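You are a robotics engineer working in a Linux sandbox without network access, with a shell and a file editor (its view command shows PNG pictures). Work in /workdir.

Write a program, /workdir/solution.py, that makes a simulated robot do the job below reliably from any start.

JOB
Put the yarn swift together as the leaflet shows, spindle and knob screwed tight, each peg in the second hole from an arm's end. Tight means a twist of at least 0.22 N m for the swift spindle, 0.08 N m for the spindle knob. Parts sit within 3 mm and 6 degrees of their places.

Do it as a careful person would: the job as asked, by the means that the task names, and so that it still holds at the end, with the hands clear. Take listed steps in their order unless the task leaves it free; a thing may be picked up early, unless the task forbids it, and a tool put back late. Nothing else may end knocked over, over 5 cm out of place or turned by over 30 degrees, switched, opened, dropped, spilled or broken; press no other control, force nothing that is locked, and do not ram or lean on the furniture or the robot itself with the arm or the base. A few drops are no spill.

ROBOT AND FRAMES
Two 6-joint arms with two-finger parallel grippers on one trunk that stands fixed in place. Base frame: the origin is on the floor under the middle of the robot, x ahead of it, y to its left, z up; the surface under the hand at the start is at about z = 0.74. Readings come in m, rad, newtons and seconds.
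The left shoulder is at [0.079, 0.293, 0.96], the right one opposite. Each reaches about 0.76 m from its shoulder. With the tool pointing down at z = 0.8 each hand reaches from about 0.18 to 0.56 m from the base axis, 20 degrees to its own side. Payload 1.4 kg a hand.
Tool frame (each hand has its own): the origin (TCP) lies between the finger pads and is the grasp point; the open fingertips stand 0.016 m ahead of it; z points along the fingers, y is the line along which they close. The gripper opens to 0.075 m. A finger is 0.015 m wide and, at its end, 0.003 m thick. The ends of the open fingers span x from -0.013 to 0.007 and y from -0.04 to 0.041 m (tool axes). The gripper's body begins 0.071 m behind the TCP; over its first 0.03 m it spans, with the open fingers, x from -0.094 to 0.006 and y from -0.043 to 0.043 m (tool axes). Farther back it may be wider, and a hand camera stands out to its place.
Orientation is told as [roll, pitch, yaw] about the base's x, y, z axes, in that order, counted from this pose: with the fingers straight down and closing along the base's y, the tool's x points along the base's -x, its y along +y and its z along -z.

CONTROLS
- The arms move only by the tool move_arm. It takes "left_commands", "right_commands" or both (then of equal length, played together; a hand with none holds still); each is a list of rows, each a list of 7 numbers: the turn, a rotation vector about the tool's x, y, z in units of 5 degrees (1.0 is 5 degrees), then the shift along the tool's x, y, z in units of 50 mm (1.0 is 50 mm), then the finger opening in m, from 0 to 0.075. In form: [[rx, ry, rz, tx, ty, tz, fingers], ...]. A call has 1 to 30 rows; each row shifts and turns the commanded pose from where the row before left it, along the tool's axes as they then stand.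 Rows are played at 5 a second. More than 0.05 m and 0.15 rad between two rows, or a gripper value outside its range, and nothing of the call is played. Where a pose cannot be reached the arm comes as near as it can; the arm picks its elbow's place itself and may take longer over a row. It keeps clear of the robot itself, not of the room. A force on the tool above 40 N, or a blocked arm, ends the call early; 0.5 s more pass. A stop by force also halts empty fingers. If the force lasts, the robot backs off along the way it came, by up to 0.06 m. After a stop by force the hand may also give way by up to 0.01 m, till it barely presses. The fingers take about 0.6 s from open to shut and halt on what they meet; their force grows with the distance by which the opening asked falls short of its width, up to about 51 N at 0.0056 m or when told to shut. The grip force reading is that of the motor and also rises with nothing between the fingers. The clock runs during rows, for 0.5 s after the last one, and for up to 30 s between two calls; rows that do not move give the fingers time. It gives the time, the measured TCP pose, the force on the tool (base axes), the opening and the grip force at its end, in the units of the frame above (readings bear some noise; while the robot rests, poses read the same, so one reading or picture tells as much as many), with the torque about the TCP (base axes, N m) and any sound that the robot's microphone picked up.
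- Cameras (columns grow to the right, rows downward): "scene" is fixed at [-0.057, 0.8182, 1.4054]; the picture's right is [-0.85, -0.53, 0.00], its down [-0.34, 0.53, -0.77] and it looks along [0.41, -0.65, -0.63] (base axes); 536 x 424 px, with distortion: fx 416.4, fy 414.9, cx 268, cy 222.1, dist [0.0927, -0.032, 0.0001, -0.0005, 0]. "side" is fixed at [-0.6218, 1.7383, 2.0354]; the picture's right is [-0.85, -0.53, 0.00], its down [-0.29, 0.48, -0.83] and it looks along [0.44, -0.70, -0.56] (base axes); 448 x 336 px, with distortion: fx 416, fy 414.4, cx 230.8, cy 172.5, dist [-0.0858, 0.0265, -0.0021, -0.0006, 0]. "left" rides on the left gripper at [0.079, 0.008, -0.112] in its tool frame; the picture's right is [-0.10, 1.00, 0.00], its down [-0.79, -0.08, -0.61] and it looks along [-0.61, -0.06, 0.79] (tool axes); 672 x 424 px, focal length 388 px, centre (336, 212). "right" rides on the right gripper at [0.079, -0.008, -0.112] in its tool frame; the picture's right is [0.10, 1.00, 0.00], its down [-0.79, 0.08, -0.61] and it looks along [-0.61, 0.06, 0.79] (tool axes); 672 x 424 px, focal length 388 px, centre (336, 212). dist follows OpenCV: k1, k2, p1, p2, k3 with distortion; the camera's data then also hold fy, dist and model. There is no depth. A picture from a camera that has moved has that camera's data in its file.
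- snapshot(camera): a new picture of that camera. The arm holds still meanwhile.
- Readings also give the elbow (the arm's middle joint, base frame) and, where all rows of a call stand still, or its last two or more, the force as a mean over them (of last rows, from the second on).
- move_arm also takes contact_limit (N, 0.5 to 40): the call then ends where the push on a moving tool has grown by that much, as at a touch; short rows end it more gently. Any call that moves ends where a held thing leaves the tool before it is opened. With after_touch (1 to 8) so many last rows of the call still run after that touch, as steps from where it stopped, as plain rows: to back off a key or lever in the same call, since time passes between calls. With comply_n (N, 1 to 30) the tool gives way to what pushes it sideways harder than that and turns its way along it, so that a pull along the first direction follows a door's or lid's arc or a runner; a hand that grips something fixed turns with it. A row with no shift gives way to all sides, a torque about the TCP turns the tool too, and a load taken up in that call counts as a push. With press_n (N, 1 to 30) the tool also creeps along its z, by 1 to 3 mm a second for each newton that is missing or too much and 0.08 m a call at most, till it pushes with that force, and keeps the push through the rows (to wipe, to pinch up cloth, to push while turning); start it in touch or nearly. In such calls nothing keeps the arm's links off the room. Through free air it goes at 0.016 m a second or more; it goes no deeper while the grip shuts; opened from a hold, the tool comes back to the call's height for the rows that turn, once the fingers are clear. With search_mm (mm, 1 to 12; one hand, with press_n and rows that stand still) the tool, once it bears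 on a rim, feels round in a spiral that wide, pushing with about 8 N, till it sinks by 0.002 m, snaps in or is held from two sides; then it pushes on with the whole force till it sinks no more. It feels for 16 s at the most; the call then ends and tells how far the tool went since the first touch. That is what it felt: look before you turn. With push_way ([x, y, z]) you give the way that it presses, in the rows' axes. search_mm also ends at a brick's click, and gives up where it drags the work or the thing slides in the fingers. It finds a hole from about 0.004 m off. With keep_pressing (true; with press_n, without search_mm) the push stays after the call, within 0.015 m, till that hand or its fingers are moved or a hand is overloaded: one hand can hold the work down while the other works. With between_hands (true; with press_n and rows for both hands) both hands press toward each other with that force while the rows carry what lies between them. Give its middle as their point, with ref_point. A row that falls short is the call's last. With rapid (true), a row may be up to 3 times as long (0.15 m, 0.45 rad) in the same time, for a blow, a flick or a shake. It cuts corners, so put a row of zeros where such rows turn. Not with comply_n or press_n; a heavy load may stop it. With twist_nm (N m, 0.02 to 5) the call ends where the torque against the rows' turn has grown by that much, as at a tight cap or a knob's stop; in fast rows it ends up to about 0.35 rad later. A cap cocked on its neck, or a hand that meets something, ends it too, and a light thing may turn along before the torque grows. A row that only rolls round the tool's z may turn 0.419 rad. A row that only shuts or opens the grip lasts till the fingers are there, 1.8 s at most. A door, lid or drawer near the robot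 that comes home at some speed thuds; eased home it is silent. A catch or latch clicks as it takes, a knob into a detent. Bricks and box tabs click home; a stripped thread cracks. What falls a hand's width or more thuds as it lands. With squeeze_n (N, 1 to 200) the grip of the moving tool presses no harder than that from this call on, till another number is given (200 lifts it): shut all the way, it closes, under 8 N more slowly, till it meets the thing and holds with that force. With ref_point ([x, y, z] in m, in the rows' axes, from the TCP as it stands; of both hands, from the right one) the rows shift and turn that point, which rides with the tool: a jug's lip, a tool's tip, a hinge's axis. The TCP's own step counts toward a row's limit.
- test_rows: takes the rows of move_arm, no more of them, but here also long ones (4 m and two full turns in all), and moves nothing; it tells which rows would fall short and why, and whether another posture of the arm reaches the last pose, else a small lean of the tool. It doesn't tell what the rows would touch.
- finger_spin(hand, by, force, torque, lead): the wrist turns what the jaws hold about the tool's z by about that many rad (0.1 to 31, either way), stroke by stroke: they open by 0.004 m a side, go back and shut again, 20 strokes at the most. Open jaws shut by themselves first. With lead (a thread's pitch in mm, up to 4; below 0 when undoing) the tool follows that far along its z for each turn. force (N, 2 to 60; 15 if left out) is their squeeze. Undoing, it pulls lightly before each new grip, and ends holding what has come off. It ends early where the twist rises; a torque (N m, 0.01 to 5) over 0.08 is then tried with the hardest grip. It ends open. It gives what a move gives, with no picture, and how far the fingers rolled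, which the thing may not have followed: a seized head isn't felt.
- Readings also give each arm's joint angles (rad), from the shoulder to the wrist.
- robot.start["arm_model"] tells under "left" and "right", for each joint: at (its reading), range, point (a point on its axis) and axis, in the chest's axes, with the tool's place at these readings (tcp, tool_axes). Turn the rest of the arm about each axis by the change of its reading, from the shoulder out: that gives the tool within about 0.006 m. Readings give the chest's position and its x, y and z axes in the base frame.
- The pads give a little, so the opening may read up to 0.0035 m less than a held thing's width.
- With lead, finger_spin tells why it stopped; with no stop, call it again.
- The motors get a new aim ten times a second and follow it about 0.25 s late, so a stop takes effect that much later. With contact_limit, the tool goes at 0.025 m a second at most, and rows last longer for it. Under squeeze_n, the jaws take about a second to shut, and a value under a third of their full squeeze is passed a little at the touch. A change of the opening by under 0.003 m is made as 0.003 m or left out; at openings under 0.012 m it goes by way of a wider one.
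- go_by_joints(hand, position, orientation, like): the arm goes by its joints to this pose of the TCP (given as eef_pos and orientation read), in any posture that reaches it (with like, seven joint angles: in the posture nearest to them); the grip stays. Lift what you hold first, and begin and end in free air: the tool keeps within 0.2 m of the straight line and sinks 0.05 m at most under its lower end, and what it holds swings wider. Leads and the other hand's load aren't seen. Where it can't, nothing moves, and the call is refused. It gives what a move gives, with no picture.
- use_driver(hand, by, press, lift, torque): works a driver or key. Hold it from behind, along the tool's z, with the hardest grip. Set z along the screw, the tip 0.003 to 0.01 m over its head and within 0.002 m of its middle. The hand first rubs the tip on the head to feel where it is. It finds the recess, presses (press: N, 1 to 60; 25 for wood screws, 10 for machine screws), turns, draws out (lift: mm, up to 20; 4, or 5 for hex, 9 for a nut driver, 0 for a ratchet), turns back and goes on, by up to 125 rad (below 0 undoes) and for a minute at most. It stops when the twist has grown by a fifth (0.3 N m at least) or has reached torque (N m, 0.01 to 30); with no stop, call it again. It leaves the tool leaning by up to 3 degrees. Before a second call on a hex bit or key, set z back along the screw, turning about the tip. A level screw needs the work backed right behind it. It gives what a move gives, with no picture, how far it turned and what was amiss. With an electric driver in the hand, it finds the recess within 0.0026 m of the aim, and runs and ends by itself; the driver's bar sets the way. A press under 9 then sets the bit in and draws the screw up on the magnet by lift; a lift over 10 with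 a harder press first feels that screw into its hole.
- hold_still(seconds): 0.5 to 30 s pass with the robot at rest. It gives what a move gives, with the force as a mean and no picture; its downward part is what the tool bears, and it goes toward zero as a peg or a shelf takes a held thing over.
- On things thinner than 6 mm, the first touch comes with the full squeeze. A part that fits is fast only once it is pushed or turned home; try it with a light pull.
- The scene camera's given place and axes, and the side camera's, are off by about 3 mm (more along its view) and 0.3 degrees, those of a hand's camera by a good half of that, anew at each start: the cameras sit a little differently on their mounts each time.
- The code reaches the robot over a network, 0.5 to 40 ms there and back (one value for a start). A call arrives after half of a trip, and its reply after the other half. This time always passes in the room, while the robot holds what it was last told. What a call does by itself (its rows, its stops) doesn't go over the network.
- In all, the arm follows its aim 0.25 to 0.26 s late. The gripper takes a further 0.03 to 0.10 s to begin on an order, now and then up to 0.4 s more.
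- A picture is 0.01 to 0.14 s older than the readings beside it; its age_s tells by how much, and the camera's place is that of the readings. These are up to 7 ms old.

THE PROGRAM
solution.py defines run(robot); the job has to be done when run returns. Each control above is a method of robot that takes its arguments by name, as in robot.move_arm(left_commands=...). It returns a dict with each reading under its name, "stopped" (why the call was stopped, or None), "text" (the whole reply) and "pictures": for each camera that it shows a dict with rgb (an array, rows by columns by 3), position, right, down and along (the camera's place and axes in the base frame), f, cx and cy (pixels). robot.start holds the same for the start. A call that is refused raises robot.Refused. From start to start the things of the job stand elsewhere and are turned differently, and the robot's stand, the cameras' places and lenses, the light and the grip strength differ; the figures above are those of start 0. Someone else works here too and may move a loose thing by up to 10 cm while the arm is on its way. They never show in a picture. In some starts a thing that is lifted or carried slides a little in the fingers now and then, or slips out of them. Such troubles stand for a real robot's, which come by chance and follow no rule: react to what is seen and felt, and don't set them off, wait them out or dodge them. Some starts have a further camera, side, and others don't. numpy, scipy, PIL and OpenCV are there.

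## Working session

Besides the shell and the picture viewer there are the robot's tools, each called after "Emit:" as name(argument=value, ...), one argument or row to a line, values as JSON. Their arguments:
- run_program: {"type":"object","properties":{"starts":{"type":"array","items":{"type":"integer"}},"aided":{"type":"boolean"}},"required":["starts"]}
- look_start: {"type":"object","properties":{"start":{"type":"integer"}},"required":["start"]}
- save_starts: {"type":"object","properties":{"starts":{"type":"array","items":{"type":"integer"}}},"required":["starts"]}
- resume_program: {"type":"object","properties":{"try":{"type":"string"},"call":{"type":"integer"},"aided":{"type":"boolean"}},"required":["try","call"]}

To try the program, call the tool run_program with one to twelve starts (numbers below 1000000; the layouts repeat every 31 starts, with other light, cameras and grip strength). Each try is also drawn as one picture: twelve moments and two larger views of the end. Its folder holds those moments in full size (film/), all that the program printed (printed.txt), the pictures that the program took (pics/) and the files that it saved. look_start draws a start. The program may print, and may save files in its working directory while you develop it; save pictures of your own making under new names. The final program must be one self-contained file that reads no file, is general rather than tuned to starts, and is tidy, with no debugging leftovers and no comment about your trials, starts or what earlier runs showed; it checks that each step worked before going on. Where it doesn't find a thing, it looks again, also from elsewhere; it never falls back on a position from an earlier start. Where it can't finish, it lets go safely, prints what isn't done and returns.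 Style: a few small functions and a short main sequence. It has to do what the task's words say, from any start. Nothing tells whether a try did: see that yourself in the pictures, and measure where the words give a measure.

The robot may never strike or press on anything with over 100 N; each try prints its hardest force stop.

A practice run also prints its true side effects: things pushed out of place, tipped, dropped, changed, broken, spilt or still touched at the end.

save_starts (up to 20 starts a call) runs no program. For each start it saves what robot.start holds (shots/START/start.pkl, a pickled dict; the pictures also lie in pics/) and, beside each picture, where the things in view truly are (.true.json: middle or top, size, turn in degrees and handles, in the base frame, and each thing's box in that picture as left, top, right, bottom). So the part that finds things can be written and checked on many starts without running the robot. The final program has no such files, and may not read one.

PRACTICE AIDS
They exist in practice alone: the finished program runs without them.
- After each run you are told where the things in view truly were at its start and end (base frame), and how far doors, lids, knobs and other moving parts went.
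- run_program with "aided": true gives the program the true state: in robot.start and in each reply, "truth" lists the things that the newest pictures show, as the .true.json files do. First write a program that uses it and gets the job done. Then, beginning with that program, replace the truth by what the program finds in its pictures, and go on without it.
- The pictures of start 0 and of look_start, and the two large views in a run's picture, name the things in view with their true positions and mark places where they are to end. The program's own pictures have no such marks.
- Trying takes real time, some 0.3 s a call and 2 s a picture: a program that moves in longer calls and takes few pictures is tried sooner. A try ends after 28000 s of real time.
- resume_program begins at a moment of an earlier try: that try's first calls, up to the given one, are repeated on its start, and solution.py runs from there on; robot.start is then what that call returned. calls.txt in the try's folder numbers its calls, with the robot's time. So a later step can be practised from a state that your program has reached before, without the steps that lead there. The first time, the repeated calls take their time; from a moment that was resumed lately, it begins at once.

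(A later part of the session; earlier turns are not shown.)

Emit:
run_program(
  starts=[3,1,2,7,10],
  aided=true,
)

```text
start 3: the program ran to its end; ended at 85 s after 47 calls; force stops 0; side effects: swift peg4 is still touched; picture: runs/021_start3/film.png
truly, at the start (base frame, m): lower swift foot middle [0.455, 0.13, 0.752], turned 0.0 degrees; upper swift foot middle [0.491, 0.3, 0.752], turned -151.0 degrees; bearing ring middle [0.473, -0.021, 0.745], turned 69.0 degrees; swift arm middle [0.289, 0.375, 0.748], turned -85.0 degrees; swift arm middle [0.265, -0.064, 0.748], turned -91.0 degrees; yarn peg middle [0.439, -0.213, 0.805], turned -101.0 degrees; yarn peg middle [0.494, -0.224, 0.805], turned -101.0 degrees; yarn peg middle [0.428, -0.267, 0.805], turned -101.0 degrees; yarn peg middle [0.483, -0.278, 0.805], turned -101.0 degrees; swift spindle middle [0.611, 0.053, 0.757], turned 131.0 degrees; spindle knob middle [0.571, -0.054, 0.751], turned -144.0 degrees; peg block middle [0.469, -0.203, 0.755], turned -101.0 degrees
truly, at the end (base frame, m): lower swift foot middle [0.455, 0.13, 0.752], turned 0.0 degrees; upper swift foot middle [0.491, 0.3, 0.752], turned -151.0 degrees; bearing ring middle [0.473, -0.021, 0.745], turned 69.0 degrees; swift arm middle [0.289, 0.375, 0.748], turned -85.0 degrees; swift arm middle [0.265, -0.064, 0.748], turned -91.0 degrees; yarn peg middle [0.438, -0.213, 0.805], turned -102.0 degrees; yarn peg middle [0.493, -0.224, 0.805], turned -102.0 degrees; yarn peg middle [0.427, -0.266, 0.805], turned -102.0 degrees; yarn peg middle [0.376, 0.123, 0.813], turned -45.0 degrees; swift spindle middle [0.611, 0.053, 0.757], turned 131.0 degrees; spindle knob middle [0.571, -0.054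, 0.751], turned -144.0 degrees; peg block middle [0.469, -0.204, 0.755], turned -102.0 degrees; leaflet middle [0.774, 0.149, 0.873], turned -91.0 degrees

start 1: the program ran to its end; ended at 83 s after 48 calls; force stops 0; side effects: swift peg3 is still touched; picture: runs/021_start1/film.png
truly, at the start (base frame, m): lower swift foot middle [0.4, 0.068, 0.752], turned -93.0 degrees; upper swift foot middle [0.505, 0.306, 0.752], turned -74.0 degrees; bearing ring middle [0.403, -0.183, 0.745], turned 141.0 degrees; swift arm middle [0.291, 0.282, 0.748], turned 104.0 degrees; swift arm middle [0.282, -0.192, 0.748], turned -83.0 degrees; yarn peg middle [0.541, -0.192, 0.805], turned -114.0 degrees; yarn peg middle [0.592, -0.214, 0.805], turned -114.0 degrees; yarn peg middle [0.519, -0.242, 0.805], turned -114.0 degrees; yarn peg middle [0.57, -0.265, 0.805], turned -114.0 degrees; swift spindle middle [0.556, 0.043, 0.757], turned 18.0 degrees; spindle knob middle [0.587, -0.043, 0.751], turned -170.0 degrees; red t-shirt middle [0.445, -0.77, 0.742], its own corners (two of the hem, then the upper outer ends) [[0.227, -0.637, 0.742], [0.254, -0.937, 0.743], [0.566, -0.99, 0.743], [0.525, -0.531, 0.743]], the middle of its top edge [0.624, -0.754, 0.742], 100% lying open
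truly, at the end (base frame, m): lower swift foot middle [0.4, 0.069, 0.752], turned -93.0 degrees; upper swift foot middle [0.505, 0.306, 0.752], turned -74.0 degrees; bearing ring middle [0.403, -0.183, 0.745], turned 141.0 degrees; swift arm middle [0.291, 0.282, 0.748], turned 104.0 degrees; swift arm middle [0.282, -0.192, 0.748], turned -83.0 degrees; yarn peg middle [0.541, -0.192, 0.805], turned -114.0 degrees; yarn peg middle [0.592, -0.214, 0.805], turned -114.0 degrees; yarn peg middle [0.394, -0.011, 0.813], turned -123.0 degrees; yarn peg middle [0.569, -0.265, 0.805], turned -114.0 degrees; swift spindle middle [0.556, 0.043, 0.757], turned 18.0 degrees; spindle knob middle [0.587, -0.043, 0.751], turned -170.0 degrees; peg block middle [0.572, -0.189, 0.755], turned -114.0 degrees; leaflet middle [0.78, 0.057, 0.873], turned -90.0 degrees

start 2: the program ran to its end; ended at 85 s after 47 calls; force stops 0; side effects: swift peg2 is still touched; picture: runs/021_start2/film.png
truly, at the start (base frame, m): lower swift foot middle [0.402, 0.175, 0.752], turned 2.0 degrees; upper swift foot middle [0.457, 0.398, 0.752], turned 44.0 degrees; bearing ring middle [0.65, -0.178, 0.745], turned -158.0 degrees; swift arm middle [0.217, 0.422, 0.748], turned -97.0 degrees; swift arm middle [0.219, -0.081, 0.748], turned -94.0 degrees; yarn peg middle [0.393, -0.133, 0.805], turned -120.0 degrees; yarn peg middle [0.441, -0.161, 0.805], turned -120.0 degrees; yarn peg middle [0.365, -0.18, 0.805], turned -120.0 degrees; yarn peg middle [0.413, -0.208, 0.805], turned -120.0 degrees; swift spindle middle [0.551, 0.083, 0.757], turned 163.0 degrees; spindle knob middle [0.442, 0.089, 0.751], turned -119.0 degrees; peg block middle [0.425, -0.134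, 0.755], turned -120.0 degrees
truly, at the end (base frame, m): lower swift foot middle [0.402, 0.175, 0.752], turned 2.0 degrees; upper swift foot middle [0.457, 0.398, 0.752], turned 44.0 degrees; bearing ring middle [0.65, -0.178, 0.745], turned -158.0 degrees; swift arm middle [0.217, 0.422, 0.748], turned -97.0 degrees; swift arm middle [0.219, -0.081, 0.748], turned -94.0 degrees; yarn peg middle [0.392, -0.133, 0.805], turned -120.0 degrees; yarn peg middle [0.319, 0.172, 0.813], turned -15.0 degrees; yarn peg middle [0.365, -0.18, 0.805], turned -120.0 degrees; yarn peg middle [0.413, -0.208, 0.805], turned -120.0 degrees; swift spindle middle [0.551, 0.083, 0.757], turned 163.0 degrees; spindle knob middle [0.442, 0.089, 0.751], turned -119.0 degrees; peg block middle [0.424, -0.134, 0.755], turned -120.0 degrees; leaflet middle [0.734, 0.18, 0.873], turned -90.0 degrees

start 7: the program ran to its end; ended at 84 s after 48 calls; force stops 0; side effects: swift peg1 is still touched; picture: runs/021_start7/film.png
truly, at the start (base frame, m): lower swift foot middle [0.386, 0.078, 0.752], turned -5.0 degrees; upper swift foot middle [0.471, 0.327, 0.752], turned 145.0 degrees; bearing ring middle [0.353, -0.047, 0.745], turned -10.0 degrees; swift arm middle [0.239, 0.34, 0.748], turned -82.0 degrees; swift arm middle [0.251, -0.18, 0.748], turned -98.0 degrees; yarn peg middle [0.443, -0.252, 0.805], turned -65.0 degrees; yarn peg middle [0.494, -0.228, 0.805], turned -65.0 degrees; yarn peg middle [0.467, -0.302, 0.805], turned -65.0 degrees; yarn peg middle [0.517, -0.278, 0.805], turned -65.0 degrees; swift spindle middle [0.498, -0.083, 0.757], turned -15.0 degrees; spindle knob middle [0.565, -0.011, 0.751], turned -7.0 degrees; red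 t-shirt middle [0.395, -0.77, 0.742], its own corners (two of the hem, then the upper outer ends) [[0.177, -0.637, 0.742], [0.204, -0.937, 0.743], [0.516, -0.99, 0.743], [0.475, -0.531, 0.743]], the middle of its top edge [0.574, -0.754, 0.742], 100% lying open; peg block middle [0.462, -0.227, 0.755], turned -65.0 degrees; leaflet middle [0.718, 0.019, 0.873], turned -88.0 degrees
truly, at the end (base frame, m): lower swift foot middle [0.386, 0.078, 0.752], turned -5.0 degrees; upper swift foot middle [0.471, 0.327, 0.752], turned 145.0 degrees; bearing ring middle [0.353, -0.047, 0.745], turned -10.0 degrees; swift arm middle [0.239, 0.34, 0.748], turned -82.0 degrees; swift arm middle [0.251, -0.18, 0.748], turned -98.0 degrees; yarn peg middle [0.308, 0.085, 0.813], turned -19.0 degrees; yarn peg middle [0.494, -0.228, 0.805], turned -65.0 degrees; yarn peg middle [0.466, -0.302, 0.805], turned -65.0 degrees; yarn peg middle [0.517, -0.278, 0.805], turned -65.0 degrees; swift spindle middle [0.498, -0.083, 0.757], turned -15.0 degrees; spindle knob middle [0.565, -0.011, 0.751], turned -7.0 degrees; peg block middle [0.462, -0.227, 0.755], turned -65.0 degrees; leaflet middle [0.718, 0.019, 0.873], turned -88.0 degrees

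start 10: the program ran to its end; ended at 88 s after 48 calls; force stops 0; side effects: swift peg3 is still touched; picture: runs/021_start10/film.png
truly, at the start (base frame, m): lower swift foot middle [0.406, 0.128, 0.752], turned -2.0 degrees; upper swift foot middle [0.485, 0.336, 0.752], turned -148.0 degrees; bearing ring middle [0.22, 0.023, 0.745], turned -139.0 degrees; swift arm middle [0.261, 0.4, 0.748], turned 82.0 degrees; swift arm middle [0.334, -0.166, 0.748], turned -100.0 degrees; yarn peg middle [0.446, -0.192, 0.805], turned -82.0 degrees; yarn peg middle [0.501, -0.184, 0.805], turned -82.0 degrees; yarn peg middle [0.454, -0.246, 0.805], turned -82.0 degrees; yarn peg middle [0.509, -0.238, 0.805], turned -82.0 degrees; swift spindle middle [0.551, 0.017, 0.757], turned 57.0 degrees; spindle knob middle [0.47, -0.008, 0.751], turned -151.0 degrees; red t-shirt middle [0.395, -0.72, 0.742], its own corners (two of the hem, then the upper outer ends) [[0.177, -0.587, 0.742], [0.204, -0.887, 0.743], [0.516, -0.94, 0.743], [0.475, -0.481, 0.743]], the middle of its top edge [0.574, -0.704, 0.742], 100% lying open; peg block middle [0.472, -0.173, 0.755], turned -82.0 degrees; leaflet middle [0.734, 0.13, 0.873], turned -90.0 degrees
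truly, at the end (base frame, m): lower swift foot middle [0.406, 0.128, 0.752], turned -2.0 degrees; upper swift foot middle [0.485, 0.336, 0.752], turned -148.0 degrees; bearing ring middle [0.22, 0.023, 0.745], turned -139.0 degrees; swift arm middle [0.261, 0.4, 0.748], turned 82.0 degrees; swift arm middle [0.334, -0.166, 0.748], turned -100.0 degrees; yarn peg middle [0.445, -0.192, 0.805], turned -82.0 degrees; yarn peg middle [0.501, -0.184, 0.805], turned -82.0 degrees; yarn peg middle [0.324, 0.131, 0.813], turned -94.0 degrees; yarn peg middle [0.508, -0.238, 0.805], turned -82.0 degrees; swift spindle middle [0.551, 0.017, 0.757], turned 57.0 degrees; spindle knob middle [0.47, -0.008, 0.751], turned -151.0 degrees; peg block middle [0.471, -0.173, 0.755], turned -82.0 degrees; leaflet middle [0.734, 0.13, 0.873], turned -90.0 degrees
```

```bash
cd /workdir; for d in runs/021_*; do echo == $d; grep -E ">>|PLAN|TROUB|crack|thud" $d/log.txt | cut -c1-140; done
```

```text
== runs/021_start1
PLAN peg 0.7 right [1.05 0.3  0.   0.02 0.  ]
>> lag [-0.1 -1.6 -2.9] [-0.01  0.   -0.  ] [ 0.71  0.6   1.51  0.72  1.52 -0.07]
>> old mean [ 0.7 -0.6 -0.5] sd [0.61 1.4  0.23]
>> up mean [ 0.2 -1.3 -0.5] sd [0.77 0.86 0.25]
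>> side mean [-0.7 -2.  -0.7] sd [1.03 0.98 0.2 ]
>> wig mean [-0.9  0.1 -1.1] sd [0.55 0.65 0.15]
== runs/021_start10
PLAN peg 0.9 right [1.05 0.45 0.   0.02 0.  ]
>> lag [ 0.4 -1.4 -3.7] [ 0.  0. -0.] [1.01 0.74 1.29 0.69 1.59 0.08]
>> old mean [ 2.5 -1.1 -0.2] sd [1.12 1.24 0.18]
>> up mean [ 2.1 -0.2 -0.3] sd [0.5  0.55 0.2 ]
>> side mean [ 2.5 -0.  -0.2] sd [0.37 0.74 0.22]
>> wig mean [ 2.3  1.3 -0.5] sd [0.78 0.65 0.13]
== runs/021_start2
PLAN peg 1.0 right [5.5  0.45 0.   0.02 0.  ]
>> lag [-0.6  0.9 -2.9] [0. 0. 0.] [ 1.04  0.94  0.93  0.9   1.56 -0.08]
>> old mean [0.6 1.4 0.1] sd [0.79 0.97 0.31]
>> up mean [0.6 2.8 0. ] sd [0.72 0.94 0.29]
>> side mean [0.6 1.5 0. ] sd [1.05 0.73 0.22]
>> wig mean [ 0.4  3.6 -0.3] sd [0.79 0.98 0.23]
== runs/021_start3
PLAN peg 1.0 right [0.   0.45 0.   0.02 0.  ]
>> lag [-0.1 -0.7  4.4] [ 0.01 -0.    0.  ] [ 0.92  0.82  1.13  0.72  1.5  -0.05]
>> old mean [-3.  -2.1 -0.6] sd [1.51 1.03 0.27]
>> up mean [-5.  -1.9 -1. ] sd [1.07 0.84 0.23]
>> side mean [-4.7 -4.4 -0.8] sd [0.79 0.86 0.52]
>> wig mean [-5.7 -3.2 -1.3] sd [1.06 0.55 0.37]
== runs/021_start7
PLAN peg 0.7 right [0.26 0.15 0.   0.02 0.  ]
>> lag [ 1.3  0.1 -1.8] [-0.  0. -0.] [1.04 0.76 1.2  0.93 1.58 0.04]
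>> old mean [ 1.4  0.5 -0.9] sd [1.   0.62 0.18]
>> up mean [ 0.4  1.  -1. ] sd [0.81 0.93 0.16]
>> side mean [ 0.2 -0.3 -1.3] sd [1.03 0.45 0.2 ]
>> wig mean [ 0.5  1.4 -1.7] sd [0.6  0.57 0.21]
```

Emit:
save_starts(
  starts=[100,101,102,103,104,105,106,107,108,109,110,111,112,113,114,115,116,117,118,119],
)

```text
shots/100: start.pkl, pics/000_scene.true.json, pics/000_right.true.json, pics/000_left.true.json, pics/000_side.true.json
shots/101: start.pkl, pics/000_scene.true.json, pics/000_right.true.json, pics/000_left.true.json, pics/000_side.true.json
shots/102: start.pkl, pics/000_scene.true.json, pics/000_right.true.json, pics/000_left.true.json, pics/000_side.true.json
shots/103: start.pkl, pics/000_scene.true.json, pics/000_right.true.json, pics/000_left.true.json, pics/000_side.true.json
shots/104: start.pkl, pics/000_scene.true.json, pics/000_right.true.json, pics/000_left.true.json, pics/000_side.true.json
shots/105: start.pkl, pics/000_scene.true.json, pics/000_right.true.json, pics/000_left.true.json, pics/000_side.true.json
shots/106: start.pkl, pics/000_scene.true.json, pics/000_right.true.json, pics/000_left.true.json, pics/000_side.true.json
shots/107: start.pkl, pics/000_scene.true.json, pics/000_right.true.json, pics/000_left.true.json, pics/000_side.true.json
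shots/108: start.pkl, pics/000_scene.true.json, pics/000_right.true.json, pics/000_left.true.json, pics/000_side.true.json
shots/109: start.pkl, pics/000_scene.true.json, pics/000_right.true.json, pics/000_left.true.json, pics/000_side.true.json
shots/110: start.pkl, pics/000_scene.true.json, pics/000_right.true.json, pics/000_left.true.json, pics/000_side.true.json
shots/111: start.pkl, pics/000_scene.true.json, pics/000_right.true.json, pics/000_left.true.json, pics/000_side.true.json
shots/112: start.pkl, pics/000_scene.true.json, pics/000_right.true.json, pics/000_left.true.json, pics/000_side.true.json
shots/113: start.pkl, pics/000_scene.true.json, pics/000_right.true.json, pics/000_left.true.json, pics/000_side.true.json
shots/114: start.pkl, pics/000_scene.true.json, pics/000_right.true.json, pics/000_left.true.json, pics/000_side.true.json
shots/115: start.pkl, pics/000_scene.true.json, pics/000_right.true.json, pics/000_left.true.json, pics/000_side.true.json
shots/116: start.pkl, pics/000_scene.true.json, pics/000_right.true.json, pics/000_left.true.json, pics/000_side.true.json
shots/117: start.pkl, pics/000_scene.true.json, pics/000_right.true.json, pics/000_left.true.json, pics/000_side.true.json
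shots/118: start.pkl, pics/000_scene.true.json, pics/000_right.true.json, pics/000_left.true.json, pics/000_side.true.json
shots/119: start.pkl, pics/000_scene.true.json, pics/000_right.true.json, pics/000_left.true.json, pics/000_side.true.json
```

```bash
cd /workdir
ls shots/0 shots/0/pics; cat dev/lay.py; cat dev/fake.py | head -60
```

```text
shots/0:
pics
start.pkl

shots/0/pics:
000_left.json
000_left.png
000_left.true.json
000_right.json
000_right.png
000_right.true.json
000_scene.json
000_scene.png
000_scene.true.json
000_side.json
000_side.png
000_side.true.json
def layout(s):
    T={}
    for c in ['scene','left','right','side']:
        try: t=json.load(open(f'/workdir/shots/{s}/pics/000_{c}.true.json'))['things']
        except: continue
        for x in t: T.setdefault((x['name'],tuple(x.get('centre',()))),x)
    return list(T.values())
def topdown(things,label='',sc=420,extra=None):
    im=np.full((int(.75*sc),int(1.2*sc),3),255,np.uint8)
    px=lambda p:np.stack([(0.75-np.asarray(p)[...,1])*sc,(0.8-np.asarray(p)[...,0])*sc],-1).astype(np.int32)
    for sg in (1,-1):
        for r in (.49,.6): cv2.circle(im,tuple(px(shoulder(sg)).tolist()),int(r*sc),(220,220,220),1)
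    col={'lower foot':(0,120,0),'upper foot':(0,200,120),'lower arm':(200,0,0),'upper arm':(250,150,0),'ring':(120,120,120),'knob':(0,0,255),'spindle':(200,0,200),'peg':(0,0,0),'block':(100,170,220)}
    for t in sorted(things,key=lambda t:t.name!='block'):
        for _,c in t.shape.hulls: cv2.fillConvexPoly(im,cv2.convexHull(px(apply(t.T,c))),col.get(t.name,(180,180,180)))
    for a,b in extra or []: cv2.line(im,tuple(px(a).tolist()),tuple(px(b).tolist()),(0,0,255),1)
    cv2.putText(im,str(label),(3,16),0,.55,(0,0,0),1); cv2.rectangle(im,(0,0),(im.shape[1]-1,im.shape[0]-1),(0,0,0))
    return im
class FakeArm: local=np.zeros(18)
class FakeHand:
    def __init__(s,sign): s.sign=sign; s.name='left' if sign>0 else 'right'; s.T=pose([.3,.3*sign,.95],DOWN); s.arm=FakeArm()
    def joints(s,poses): return inverse(s.sign,poses)
    def __repr__(s): return s.name[0]
def fixtures(truth):
    l=[t for t in truth if t['name']=='leaflet']
    return [Thing('stand',STAND)]+[Thing('leaflet',LEAFLET,pose([*t['centre'][:2],TABLE],rot(Z*np.radians(t['yaw']+90)))) for t in l]
# a kinematic stand-in: perfect motion, no pictures; for catching errors in the planning code
import sys,os,pickle,numpy as np,importlib.util,time
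s=int(sys.argv[1]); d='/tmp/fake_start%d'%s; os.makedirs(d,exist_ok=True); os.chdir(d)
ns={'__name__':'sol'}; import types; m=types.ModuleType('sol'); sys.modules['sol']=m; exec(open('/workdir/solution.py').read(),m.__dict__)
globals().update({k:v for k,v in m.__dict__.items() if not k.startswith('__')})
class Fake:
    Refused=RuntimeError
    def __init__(f):
        f.start=pickle.load(open('/workdir/shots/%d/start.pkl'%(s%31),'rb')); f.T={k:Tof(f.start,k) for k in('left','right')}; f.o={k:.075 for k in f.T}; f.t=0; f.B=None
    def reply(f):
        r=dict(stopped=None,text='',time_s=f.t)
        for k,T in f.T.items():
            r.update({k+'_eef_pos':T[:3,3].round(4).tolist(),k+'_orientation':Rotation.from_matrix(T[:3,:3]@DOWN.T).as_euler('xyz').tolist(),k+'_contact_force':[0,0,0],k+'_ft_torque':[0,0,0],k+'_opening':f.o[k],k+'_gripper_force':0,k+'_joint angles':[0]*7})
        return r
    def move_arm(f,left_commands=None,right_commands=None,**kw):
        for k,rows in(('left',left_commands),('right',right_commands)):
            for r in rows or []:
                assert norm(r[3:6])<=1.0001 and norm(np.radians(np.array(r[:3])*5))<=.1501 or kw.get('rapid') or norm(r[:2])+norm(r[3:6])<1e-9,r
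                f.T[k]=f.T[k]@pose(np.array(r[3:6])*.05,rot(np.radians(np.array(r[:3])*5)))
                q=inverse(1 if k=='left' else -1,f.T[k])
                if slack(q)<0: P('UNREACHABLE',q)
                if r[6]>0: f.o[k]=r[6]
                elif f.o[k]>0 and not f.hand(k).held: f.o[k]=next((fr.frame.f_locals['width'] for fr in __import__('inspect').stack(0) if 'width' in fr.frame.f_locals),.03)
        f.t+=.5+.2*len(left_commands or right_commands); return f.reply()
    def hand(f,k): return f.B.hands[k=='right']
    def go_by_joints(f,**kw): f.t+=.9; return f.reply()
    def finger_spin(f,**kw): f.t+=20; return f.reply()
F=Fake()
def look(B,hand,*a,**k): F.B=B; return {t:True for t in B.things}
m.Bench.look=look; m.Bench.sight=lambda *a:True
t=time.time(); m.run(F); print(s,'robot %.0f s, cpu %.0f s'%(F.t,time.time()-t))
```

```bash
cd /workdir; wc -l src/*.py; cat src/a_geom.py src/b_shapes.py src/c_belief.py
```

```text
   87 src/a_geom.py
  155 src/b_shapes.py
  102 src/c_belief.py
   60 src/d_kin.py
  181 src/e_vision.py
  149 src/f_hand.py
   48 src/g_bench.py
  215 src/h_plan.py
  324 src/i_steps.py
 1321 total
"""Assembles the yarn swift: feet, spindle, ring, arms, knob and pegs, in the leaflet's order.

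The joints read some degrees off, so every grasp and every fit is aimed by the hand's own camera:
models of the parts are fitted to the edges in its picture, and the hand moves by what they show.
"""
import functools
import itertools
from typing import NamedTuple

import cv2
import numpy as np
from scipy.linalg import block_diag, eigh
from scipy.spatial import ConvexHull
from scipy.spatial.transform import Rotation

# ---------------------------------------------------------------- poses

X, Y, Z = np.eye(3)
DOWN = np.diag([-1.0, 1.0, -1.0])
TABLE = 0.74


def unit(v):
    v = np.asarray(v, float)
    return v / np.maximum(np.linalg.norm(v, axis=-1, keepdims=True), 1e-12)


def rot(v):
    return cv2.Rodrigues(np.asarray(v, float))[0]


def rotvec(R):
    return Rotation.from_matrix(R[:3, :3]).as_rotvec()


def pose(p=(0, 0, 0), R=np.eye(3)):
    T = np.eye(4)
    T[:3, :3], T[:3, 3] = R, p
    return T


def inv(T):
    return pose(-T[:3, :3].T @ T[:3, 3], T[:3, :3].T)


def apply(T, points):
    return np.asarray(points) @ T[:3, :3].T + T[:3, 3]


def moved(T, shift=(0, 0, 0), turn=(0, 0, 0), about=None):
    """T turned about a point (its own origin unless given) and shifted, both in base axes."""
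    about = T[:3, 3] if about is None else about
    R = rot(turn)
    return pose(about + R @ (T[:3, 3] - about) + shift, R @ T[:3, :3])


def raised(T, height):
    return pose(T[:3, 3] + Z * height, T[:3, :3])


def gap(A, B):
    """The shift and turn that take pose A to pose B."""
    return np.r_[B[:3, 3] - A[:3, 3], rotvec(B[:3, :3] @ A[:3, :3].T)]


def between(A, B, share):
    d = gap(A, B) * share
    return moved(A, d[:3], d[3:])


def heading(v):
    return np.arctan2(v[1], v[0])


def wrap(angle, period=2 * np.pi):
    return (angle + period / 2) % period - period / 2


def swing(a, b):
    """The shortest turn that takes direction a to direction b."""
    axis = np.cross(a, b)
    return unit(axis) * np.arctan2(np.linalg.norm(axis), np.dot(a, b))


def norm(v):
    return float(np.linalg.norm(v))


# ---------------------------------------------------------------- shapes of the parts

SMOOTH, SHARP, HOLE = range(3)


class Shape:
    """Sampled edges for fitting to pictures, and convex pieces for hiding and for clearance."""

    def __init__(self, margin=0.0007):
        self.edges = np.zeros((0, 16))
        self.hulls = []
        self.radius, self.margin = 0.0, margin

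    def edge(self, a, b, face1, face2, kind, rounding=0.0, roughness=0.0):
        a, b = np.asarray(a, float), np.asarray(b, float)
        count = int(norm(b - a) / 0.00201) + 1
        points = a + np.outer((np.arange(count) + 0.5) / count, b - a)
        rest = np.r_[unit(b - a), face1, face2, kind, norm(b - a) / count, rounding, roughness]
        self.edges = np.vstack([self.edges, np.c_[points, np.tile(rest, (count, 1))]])

    def hull(self, corners):
        corners = np.asarray(corners, float)
        planes = np.unique(ConvexHull(corners).equations.round(5), axis=0)
        self.hulls.append((planes, corners))
        self.radius = max(self.radius, np.linalg.norm(corners, axis=1).max())
        return self

    def skin(self):
        """Points all over the surface, about a centimetre apart."""
        points = []
        for _, corners in self.hulls:
            for face in corners[ConvexHull(corners).simplices]:
                n = int(np.ptp(face, axis=0).max() / 0.008) + 1
                points += [np.array([i, j, n - i - j]) @ face / n for i in range(n + 1) for j in range(n + 1 - i)]
        points = np.array(points)[np.unique(np.round(np.divide(points, 0.011)), axis=0, return_index=True)[1]]
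        return np.vstack([points] + [corners for _, corners in self.hulls])

    def contains(self, points):
        return any((points @ planes[:, :3].T + planes[:, 3] < 0).all(1).any() for planes, _ in self.hulls)

    def box(self, low, high):
        return self.hull(list(itertools.product(*zip(low, high))))

    def prism(self, outline, half):
        """An outline in x and z, counter-clockwise, drawn out along y. Its long edges and its corners are rounded."""
        corners = np.array([(x, 0, z) for x, z in outline], float)
        faces = unit(np.cross(Y, np.roll(corners, -1, 0) - corners))
        for i, (a, b) in enumerate(zip(corners, np.roll(corners, -1, 0))):
            rounding = 0.0007 if abs(b[0] - a[0]) > 0.05 else 0.0017 if abs(a[0]) > 0.05 else 0
            for side in (-Y, Y):
                self.edge(a + side * half, b + side * half, faces[i], side, SHARP, rounding)
            self.edge(a - Y * half, a + Y * half, faces[i - 1], faces[i], SHARP)
        return self

    def lathe(self, profile, flutes=0.0, sides=36):
        """A turned body: (radius, z) from its foot to its top. Its wide part may have flutes that deep."""
        profile = np.array([(0, profile[0][1]), *profile, (0, profile[-1][1])], float)
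        slopes = unit(np.diff(profile, axis=0)) @ [[0, -1], [1, 0]]
        step = 2 * np.pi / sides

        def turned(v, k):
            return np.array([v[0] * np.cos(k * step), v[0] * np.sin(k * step), v[1]])

        for i in range(1, len(profile) - 1):
            kind = SHARP if slopes[i - 1] @ slopes[i] < 0.8 else SMOOTH
            a, b = profile[i], profile[i + 1]
            rough = flutes / 2 * (a[0] > 0.01)
            for k in range(sides):
                self.edge(turned(a - [rough, 0], k), turned(a - [rough, 0], k + 1), turned(slopes[i - 1], k + 0.5),
                          turned(slopes[i], k + 0.5), kind, roughness=rough)
                if b[1] > a[1]:
                    self.edge(turned(a, k), turned(b, k), turned(slopes[i], k - 0.5), turned(slopes[i], k + 0.5), SMOOTH,
                              roughness=rough / 2)
            if b[1] > a[1]:
                self.hull([turned(v, k) for v in (a, b) for k in range(0, sides, 3)])
        return self

    def hole(self, x, y, z, radius, up):
        ring = [np.array([x + radius * np.cos(a), y + radius * np.sin(a), z]) for a in np.linspace(0, 2 * np.pi, 17)]
        for a, b in zip(ring, ring[1:]):
            self.edge(a, b, Z * up, unit((a + b) / 2 - [x, y, z]), HOLE)
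        return self


def bar(length, width, height, notch_up, floor, pads, holes):
    """A bar with a half-lap notch whose floor is at that z. It stands on pads."""
    l, w, h, n = length / 2, width / 2, height / 2, width / 2 + 0.00035
    low = pads + 0.001 - h
    if notch_up:
        outline = [(-l, low), (l, low), (l, h), (n, h), (n, floor), (-n, floor), (-n, h), (-l, h)]
    else:
        outline = [(-l, low), (-n, low), (-n, floor), (n, floor), (n, low), (l, low), (l, h), (-l, h)]
    shape = Shape().prism(outline, w).box((-l, -w, low), (-n, w, h)).box((n, -w, low), (l, w, h))
    shape.box((-l, -w, low if notch_up else floor), (l, w, floor if notch_up else h))
    for x, radius in holes:
        shape.hole(x, 0, floor if notch_up and x == 0 else h, radius, 1)
    return shape


ARM_HOLES = [(x, 0.004) for x in (0, -0.18, -0.14, -0.1, 0.1, 0.14, 0.18)]
LOWER_FOOT = bar(0.28, 0.044, 0.024, True, 0.0015, 0.003, [(0, 0.00675)])
UPPER_FOOT = bar(0.28, 0.044, 0.024, False, 0.0015, 0.003, [(0, 0.00435)])
LOWER_ARM = bar(0.4, 0.032, 0.016, True, 0, 0, ARM_HOLES)
UPPER_ARM = bar(0.4, 0.032, 0.016, False, 0, 0, ARM_HOLES)
RING = Shape().lathe([(0.0147, -0.005), (0.0152, 0.005)]).hole(0, 0, 0.005, 0.004, 1)
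KNOB = Shape().lathe([(0.011, -0.0115), (0.0155, -0.0063), (0.0155, 0.007), (0.012, 0.0118)], 0.001)
SPINDLE = Shape().lathe([(0.003, -0.045), (0.0039, -0.044), (0.0039, -0.025), (0.017, -0.025), (0.017, 0.0012),
                         (0.0143, 0.0067), (0.0039, 0.0067), (0.0039, 0.0436), (0.0027, 0.045)], 0.0012)
PEG = Shape().lathe([(0.003, -0.049), (0.00375, -0.048), (0.00375, -0.035), (0.0078, -0.035), (0.0078, -0.0313),
                     (0.006, -0.023), (0.006, 0.025), (0.0078, 0.033), (0.0078, 0.0475), (0.006, 0.049)])
BLOCK = Shape().prism([(-0.095, -0.014), (0.095, -0.014), (0.095, 0.015), (-0.095, 0.015)], 0.055)
BLOCK.box((-0.095, -0.055, -0.015), (0.095, 0.055, 0.015))
STAND = Shape(0.004).box((-0.09, -0.432, 0.8), (0.164, 0.432, 0.85)).box((-0.09, -0.04, 0.8), (-0.01, 0.04, 1.5))
STAND.box((0.01, 0.25, 0.8), (0.11, 0.35, 1.0)).box((0.01, -0.35, 0.8), (0.11, -0.25, 1.0))
LEAFLET = Shape(0.008)
for edge in np.linspace(0, 0.9, 10):
    LEAFLET.hull([(x, y, z) for y in (-0.212, 0.212) for k in (edge, edge + 0.1)
                  for x, z in ((0.1365 * k - 0.0965, 0.265 * k), (0.1365 * k - 0.085, 0))])

FINGER = [(x, y, 0.0165) for x in (-0.004, 0.007) for y in (0, 0.002)] + [(0.008, 0.007, -0.015), (-0.022, 0.006, -0.015),
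                                                                          (-0.022, 0, -0.015), (0.008, 0, -0.015)]
KNUCKLE = FINGER[4:] + [(x, y, z) for x in (-0.055, 0.009) for y in (0, 0.023) for z in (-0.055, -0.072)]


@functools.cache
def gripper(millimetres):
    """A hand at this opening, in its tool frame: body, motor, wrist, camera and fingers."""
    shape = Shape(0.002).box((-0.099, -0.043, -0.101), (0.008, 0.043, -0.064))
    shape.box((-0.08, -0.035, -0.27), (-0.008, 0.035, -0.1)).box((-0.01, -0.015, -0.17), (0.066, 0.015, -0.125))
    shape.box((0.064, -0.024, -0.142), (0.107, 0.024, -0.113))
    for side in (-1, 1):
        for piece in (FINGER, KNUCKLE):
            shape.hull((np.array(piece) + Y * millimetres / 2000) * [1, side, 1])
    return shape


FINGER_OUTLINE = [  # mm, in the left hand's tool frame, fully open
    (8.9, -38.3, 9.0, 8.8, -42.8, -15.2), (9.0, -44.0, -19.0, 8.6, -59.6, -54.9), (8.6, -60.1, -57.4, 8.8, -60.0, -62.4),
    (-43.2, -36.3, -44.0, -6.0, -36.0, 9.0), (-2.1, -37.0, 13.6, 4.5, -37.1, 14.0), (7.5, -36.9, 12.0, 7.5, -38.4, 12.3),
    (8.7, 43.6, -14.1, 8.8, 39.6, 8.0), (8.7, 57.3, -47.8, 8.9, 44.8, -18.5), (8.9, 59.1, -71.2, 8.7, 59.2, -56.0),
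    (-8.1, 37.6, 13.7, -39.2, 38.5, -28.8), (1.8, 38.5, 18.3, -4.9, 38.3, 17.5), (7.7, 39.4, 12.0, 7.7, 38.0, 12.2),
    (8.5, 25.0, -65.5, 8.8, 7.3, -65.6)]


def finger_outline(sign):
    """The open fingers as the hand's own camera sees them; the right hand is the left one's mirror image."""
    shape, mirror = Shape(), np.array([1, sign, 1])
    shape.radius = 1.0
    for a, b in np.reshape(FINGER_OUTLINE, (-1, 2, 3)) / 1000:
        sight = unit(np.array([0.079, 0.008, -0.112]) - a)
        out = unit(np.cross(b - a, sight))
        shape.edge(a * mirror, b * mirror, unit(out + sight) * mirror, unit(out - sight) * mirror, SMOOTH)
    return shape

# ---------------------------------------------------------------- where things are believed to be

class Thing:
    """Something with a pose. It stands in the room, or it rides on a carrier: a hand or another part."""

    def __init__(self, name, shape=None, local=np.eye(4), carrier=None):
        self.name, self.shape, self.local, self.carrier = name, shape, local, carrier
        self.slot = None

    @property
    def T(self):
        return self.carrier.T @ self.local if self.carrier else self.local

    @property
    def p(self):
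        return self.T[:3, 3]

    def nudge(self, step):
        self.local = moved(self.local, step[:3], step[3:])

    def own_slope(self):
        return both(self.carrier.T if self.carrier else np.eye(3))


ROOM = Thing("room")


def both(T):
    """T's axes, for a shift and a turn together."""
    return np.kron(np.eye(2), T[:3, :3])


def lever(arm):
    """Carries a small shift and turn over to a point at that arm."""
    return np.block([[np.eye(3), np.cross(arm, np.eye(3))], [np.zeros((3, 3)), np.eye(3)]])


class Belief:
    """One Kalman filter for the errors of the arms, the cameras and the parts."""

    def __init__(self):
        self.P, self.members = np.zeros((0, 0)), []

    def enter(self, thing, spread):
        thing.slot = slice(len(self.P), len(self.P) + len(spread))
        self.P = block_diag(self.P, np.diag(np.square(spread)))
        self.members.append(thing)
        return thing

    def slope(self, thing, other=None):
        """How the thing's pose, as seen from the other, follows the estimated numbers."""
        H = lever(thing.p - thing.carrier.p) @ self.slope(thing.carrier) if thing.carrier else np.zeros((6, len(self.P)))
        if thing.slot:
            H[:, thing.slot] += thing.own_slope()
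        return H - lever(thing.p - other.p) @ self.slope(other) if other else H

    def doubt(self, thing, other):
        G = self.slope(thing, other)
        return G @ self.P @ G.T

    def loosen(self, thing, spread, keep=1.0):
        """Add doubt about the thing's pose on its carrier, keeping that share of what was known."""
        self.P[thing.slot] *= keep
        self.P[:, thing.slot] *= keep
        spread = np.diag(spread) if np.ndim(spread) == 1 else np.asarray(spread)
        self.P[thing.slot, thing.slot] += spread.T @ spread

    def put(self, thing, local, spread, carrier=None):
        thing.local, thing.carrier = local, carrier
        self.loosen(thing, spread, keep=0.0)

    def hand_over(self, thing, carrier):
        """From now on the thing rides on this carrier, or on none."""
        base, F = carrier or ROOM, np.eye(len(self.P))
        F[thing.slot] = both(base.T).T @ self.slope(thing, base)
        self.P = F @ self.P @ F.T
        thing.local, thing.carrier = inv(base.T) @ thing.T, carrier

    def surprise(self, thing, other, T, information):
        """How unlikely it is that the thing is found at T: the square of that many standard deviations."""
        step = gap(thing.T, T)
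        return step @ np.linalg.solve(np.eye(6) + information @ self.doubt(thing, other), information @ step)

    def observe(self, thing, other, T, information):
        """Take in that the thing is at T, as seen from the other."""
        S = self.doubt(thing, other)
        step = S @ np.linalg.solve(np.eye(6) + information @ S, information @ gap(thing.T, T))
        wanted = inv(other.T) @ moved(thing.T, step[:3], step[3:])
        for _ in range(3):
            G = self.slope(thing, other)
            S = G @ self.P @ G.T + 1e-10 * np.eye(6)
            step = self.P @ G.T @ np.linalg.solve(S, gap(thing.T, other.T @ wanted))
            for member in self.members:
                member.nudge(step[member.slot])
        self.P -= self.P @ G.T @ np.linalg.solve(np.eye(6) + information @ S, information) @ G @ self.P
        self.P = (self.P + self.P.T) / 2

    def pin(self, thing, other, local, spread):
        """Take in that the thing has this pose on the other, within a spread along the other's axes."""
        self.observe(thing, other, other.T @ local, both(other.T) @ np.diag(1 / np.square(spread)) @ both(other.T).T)
```

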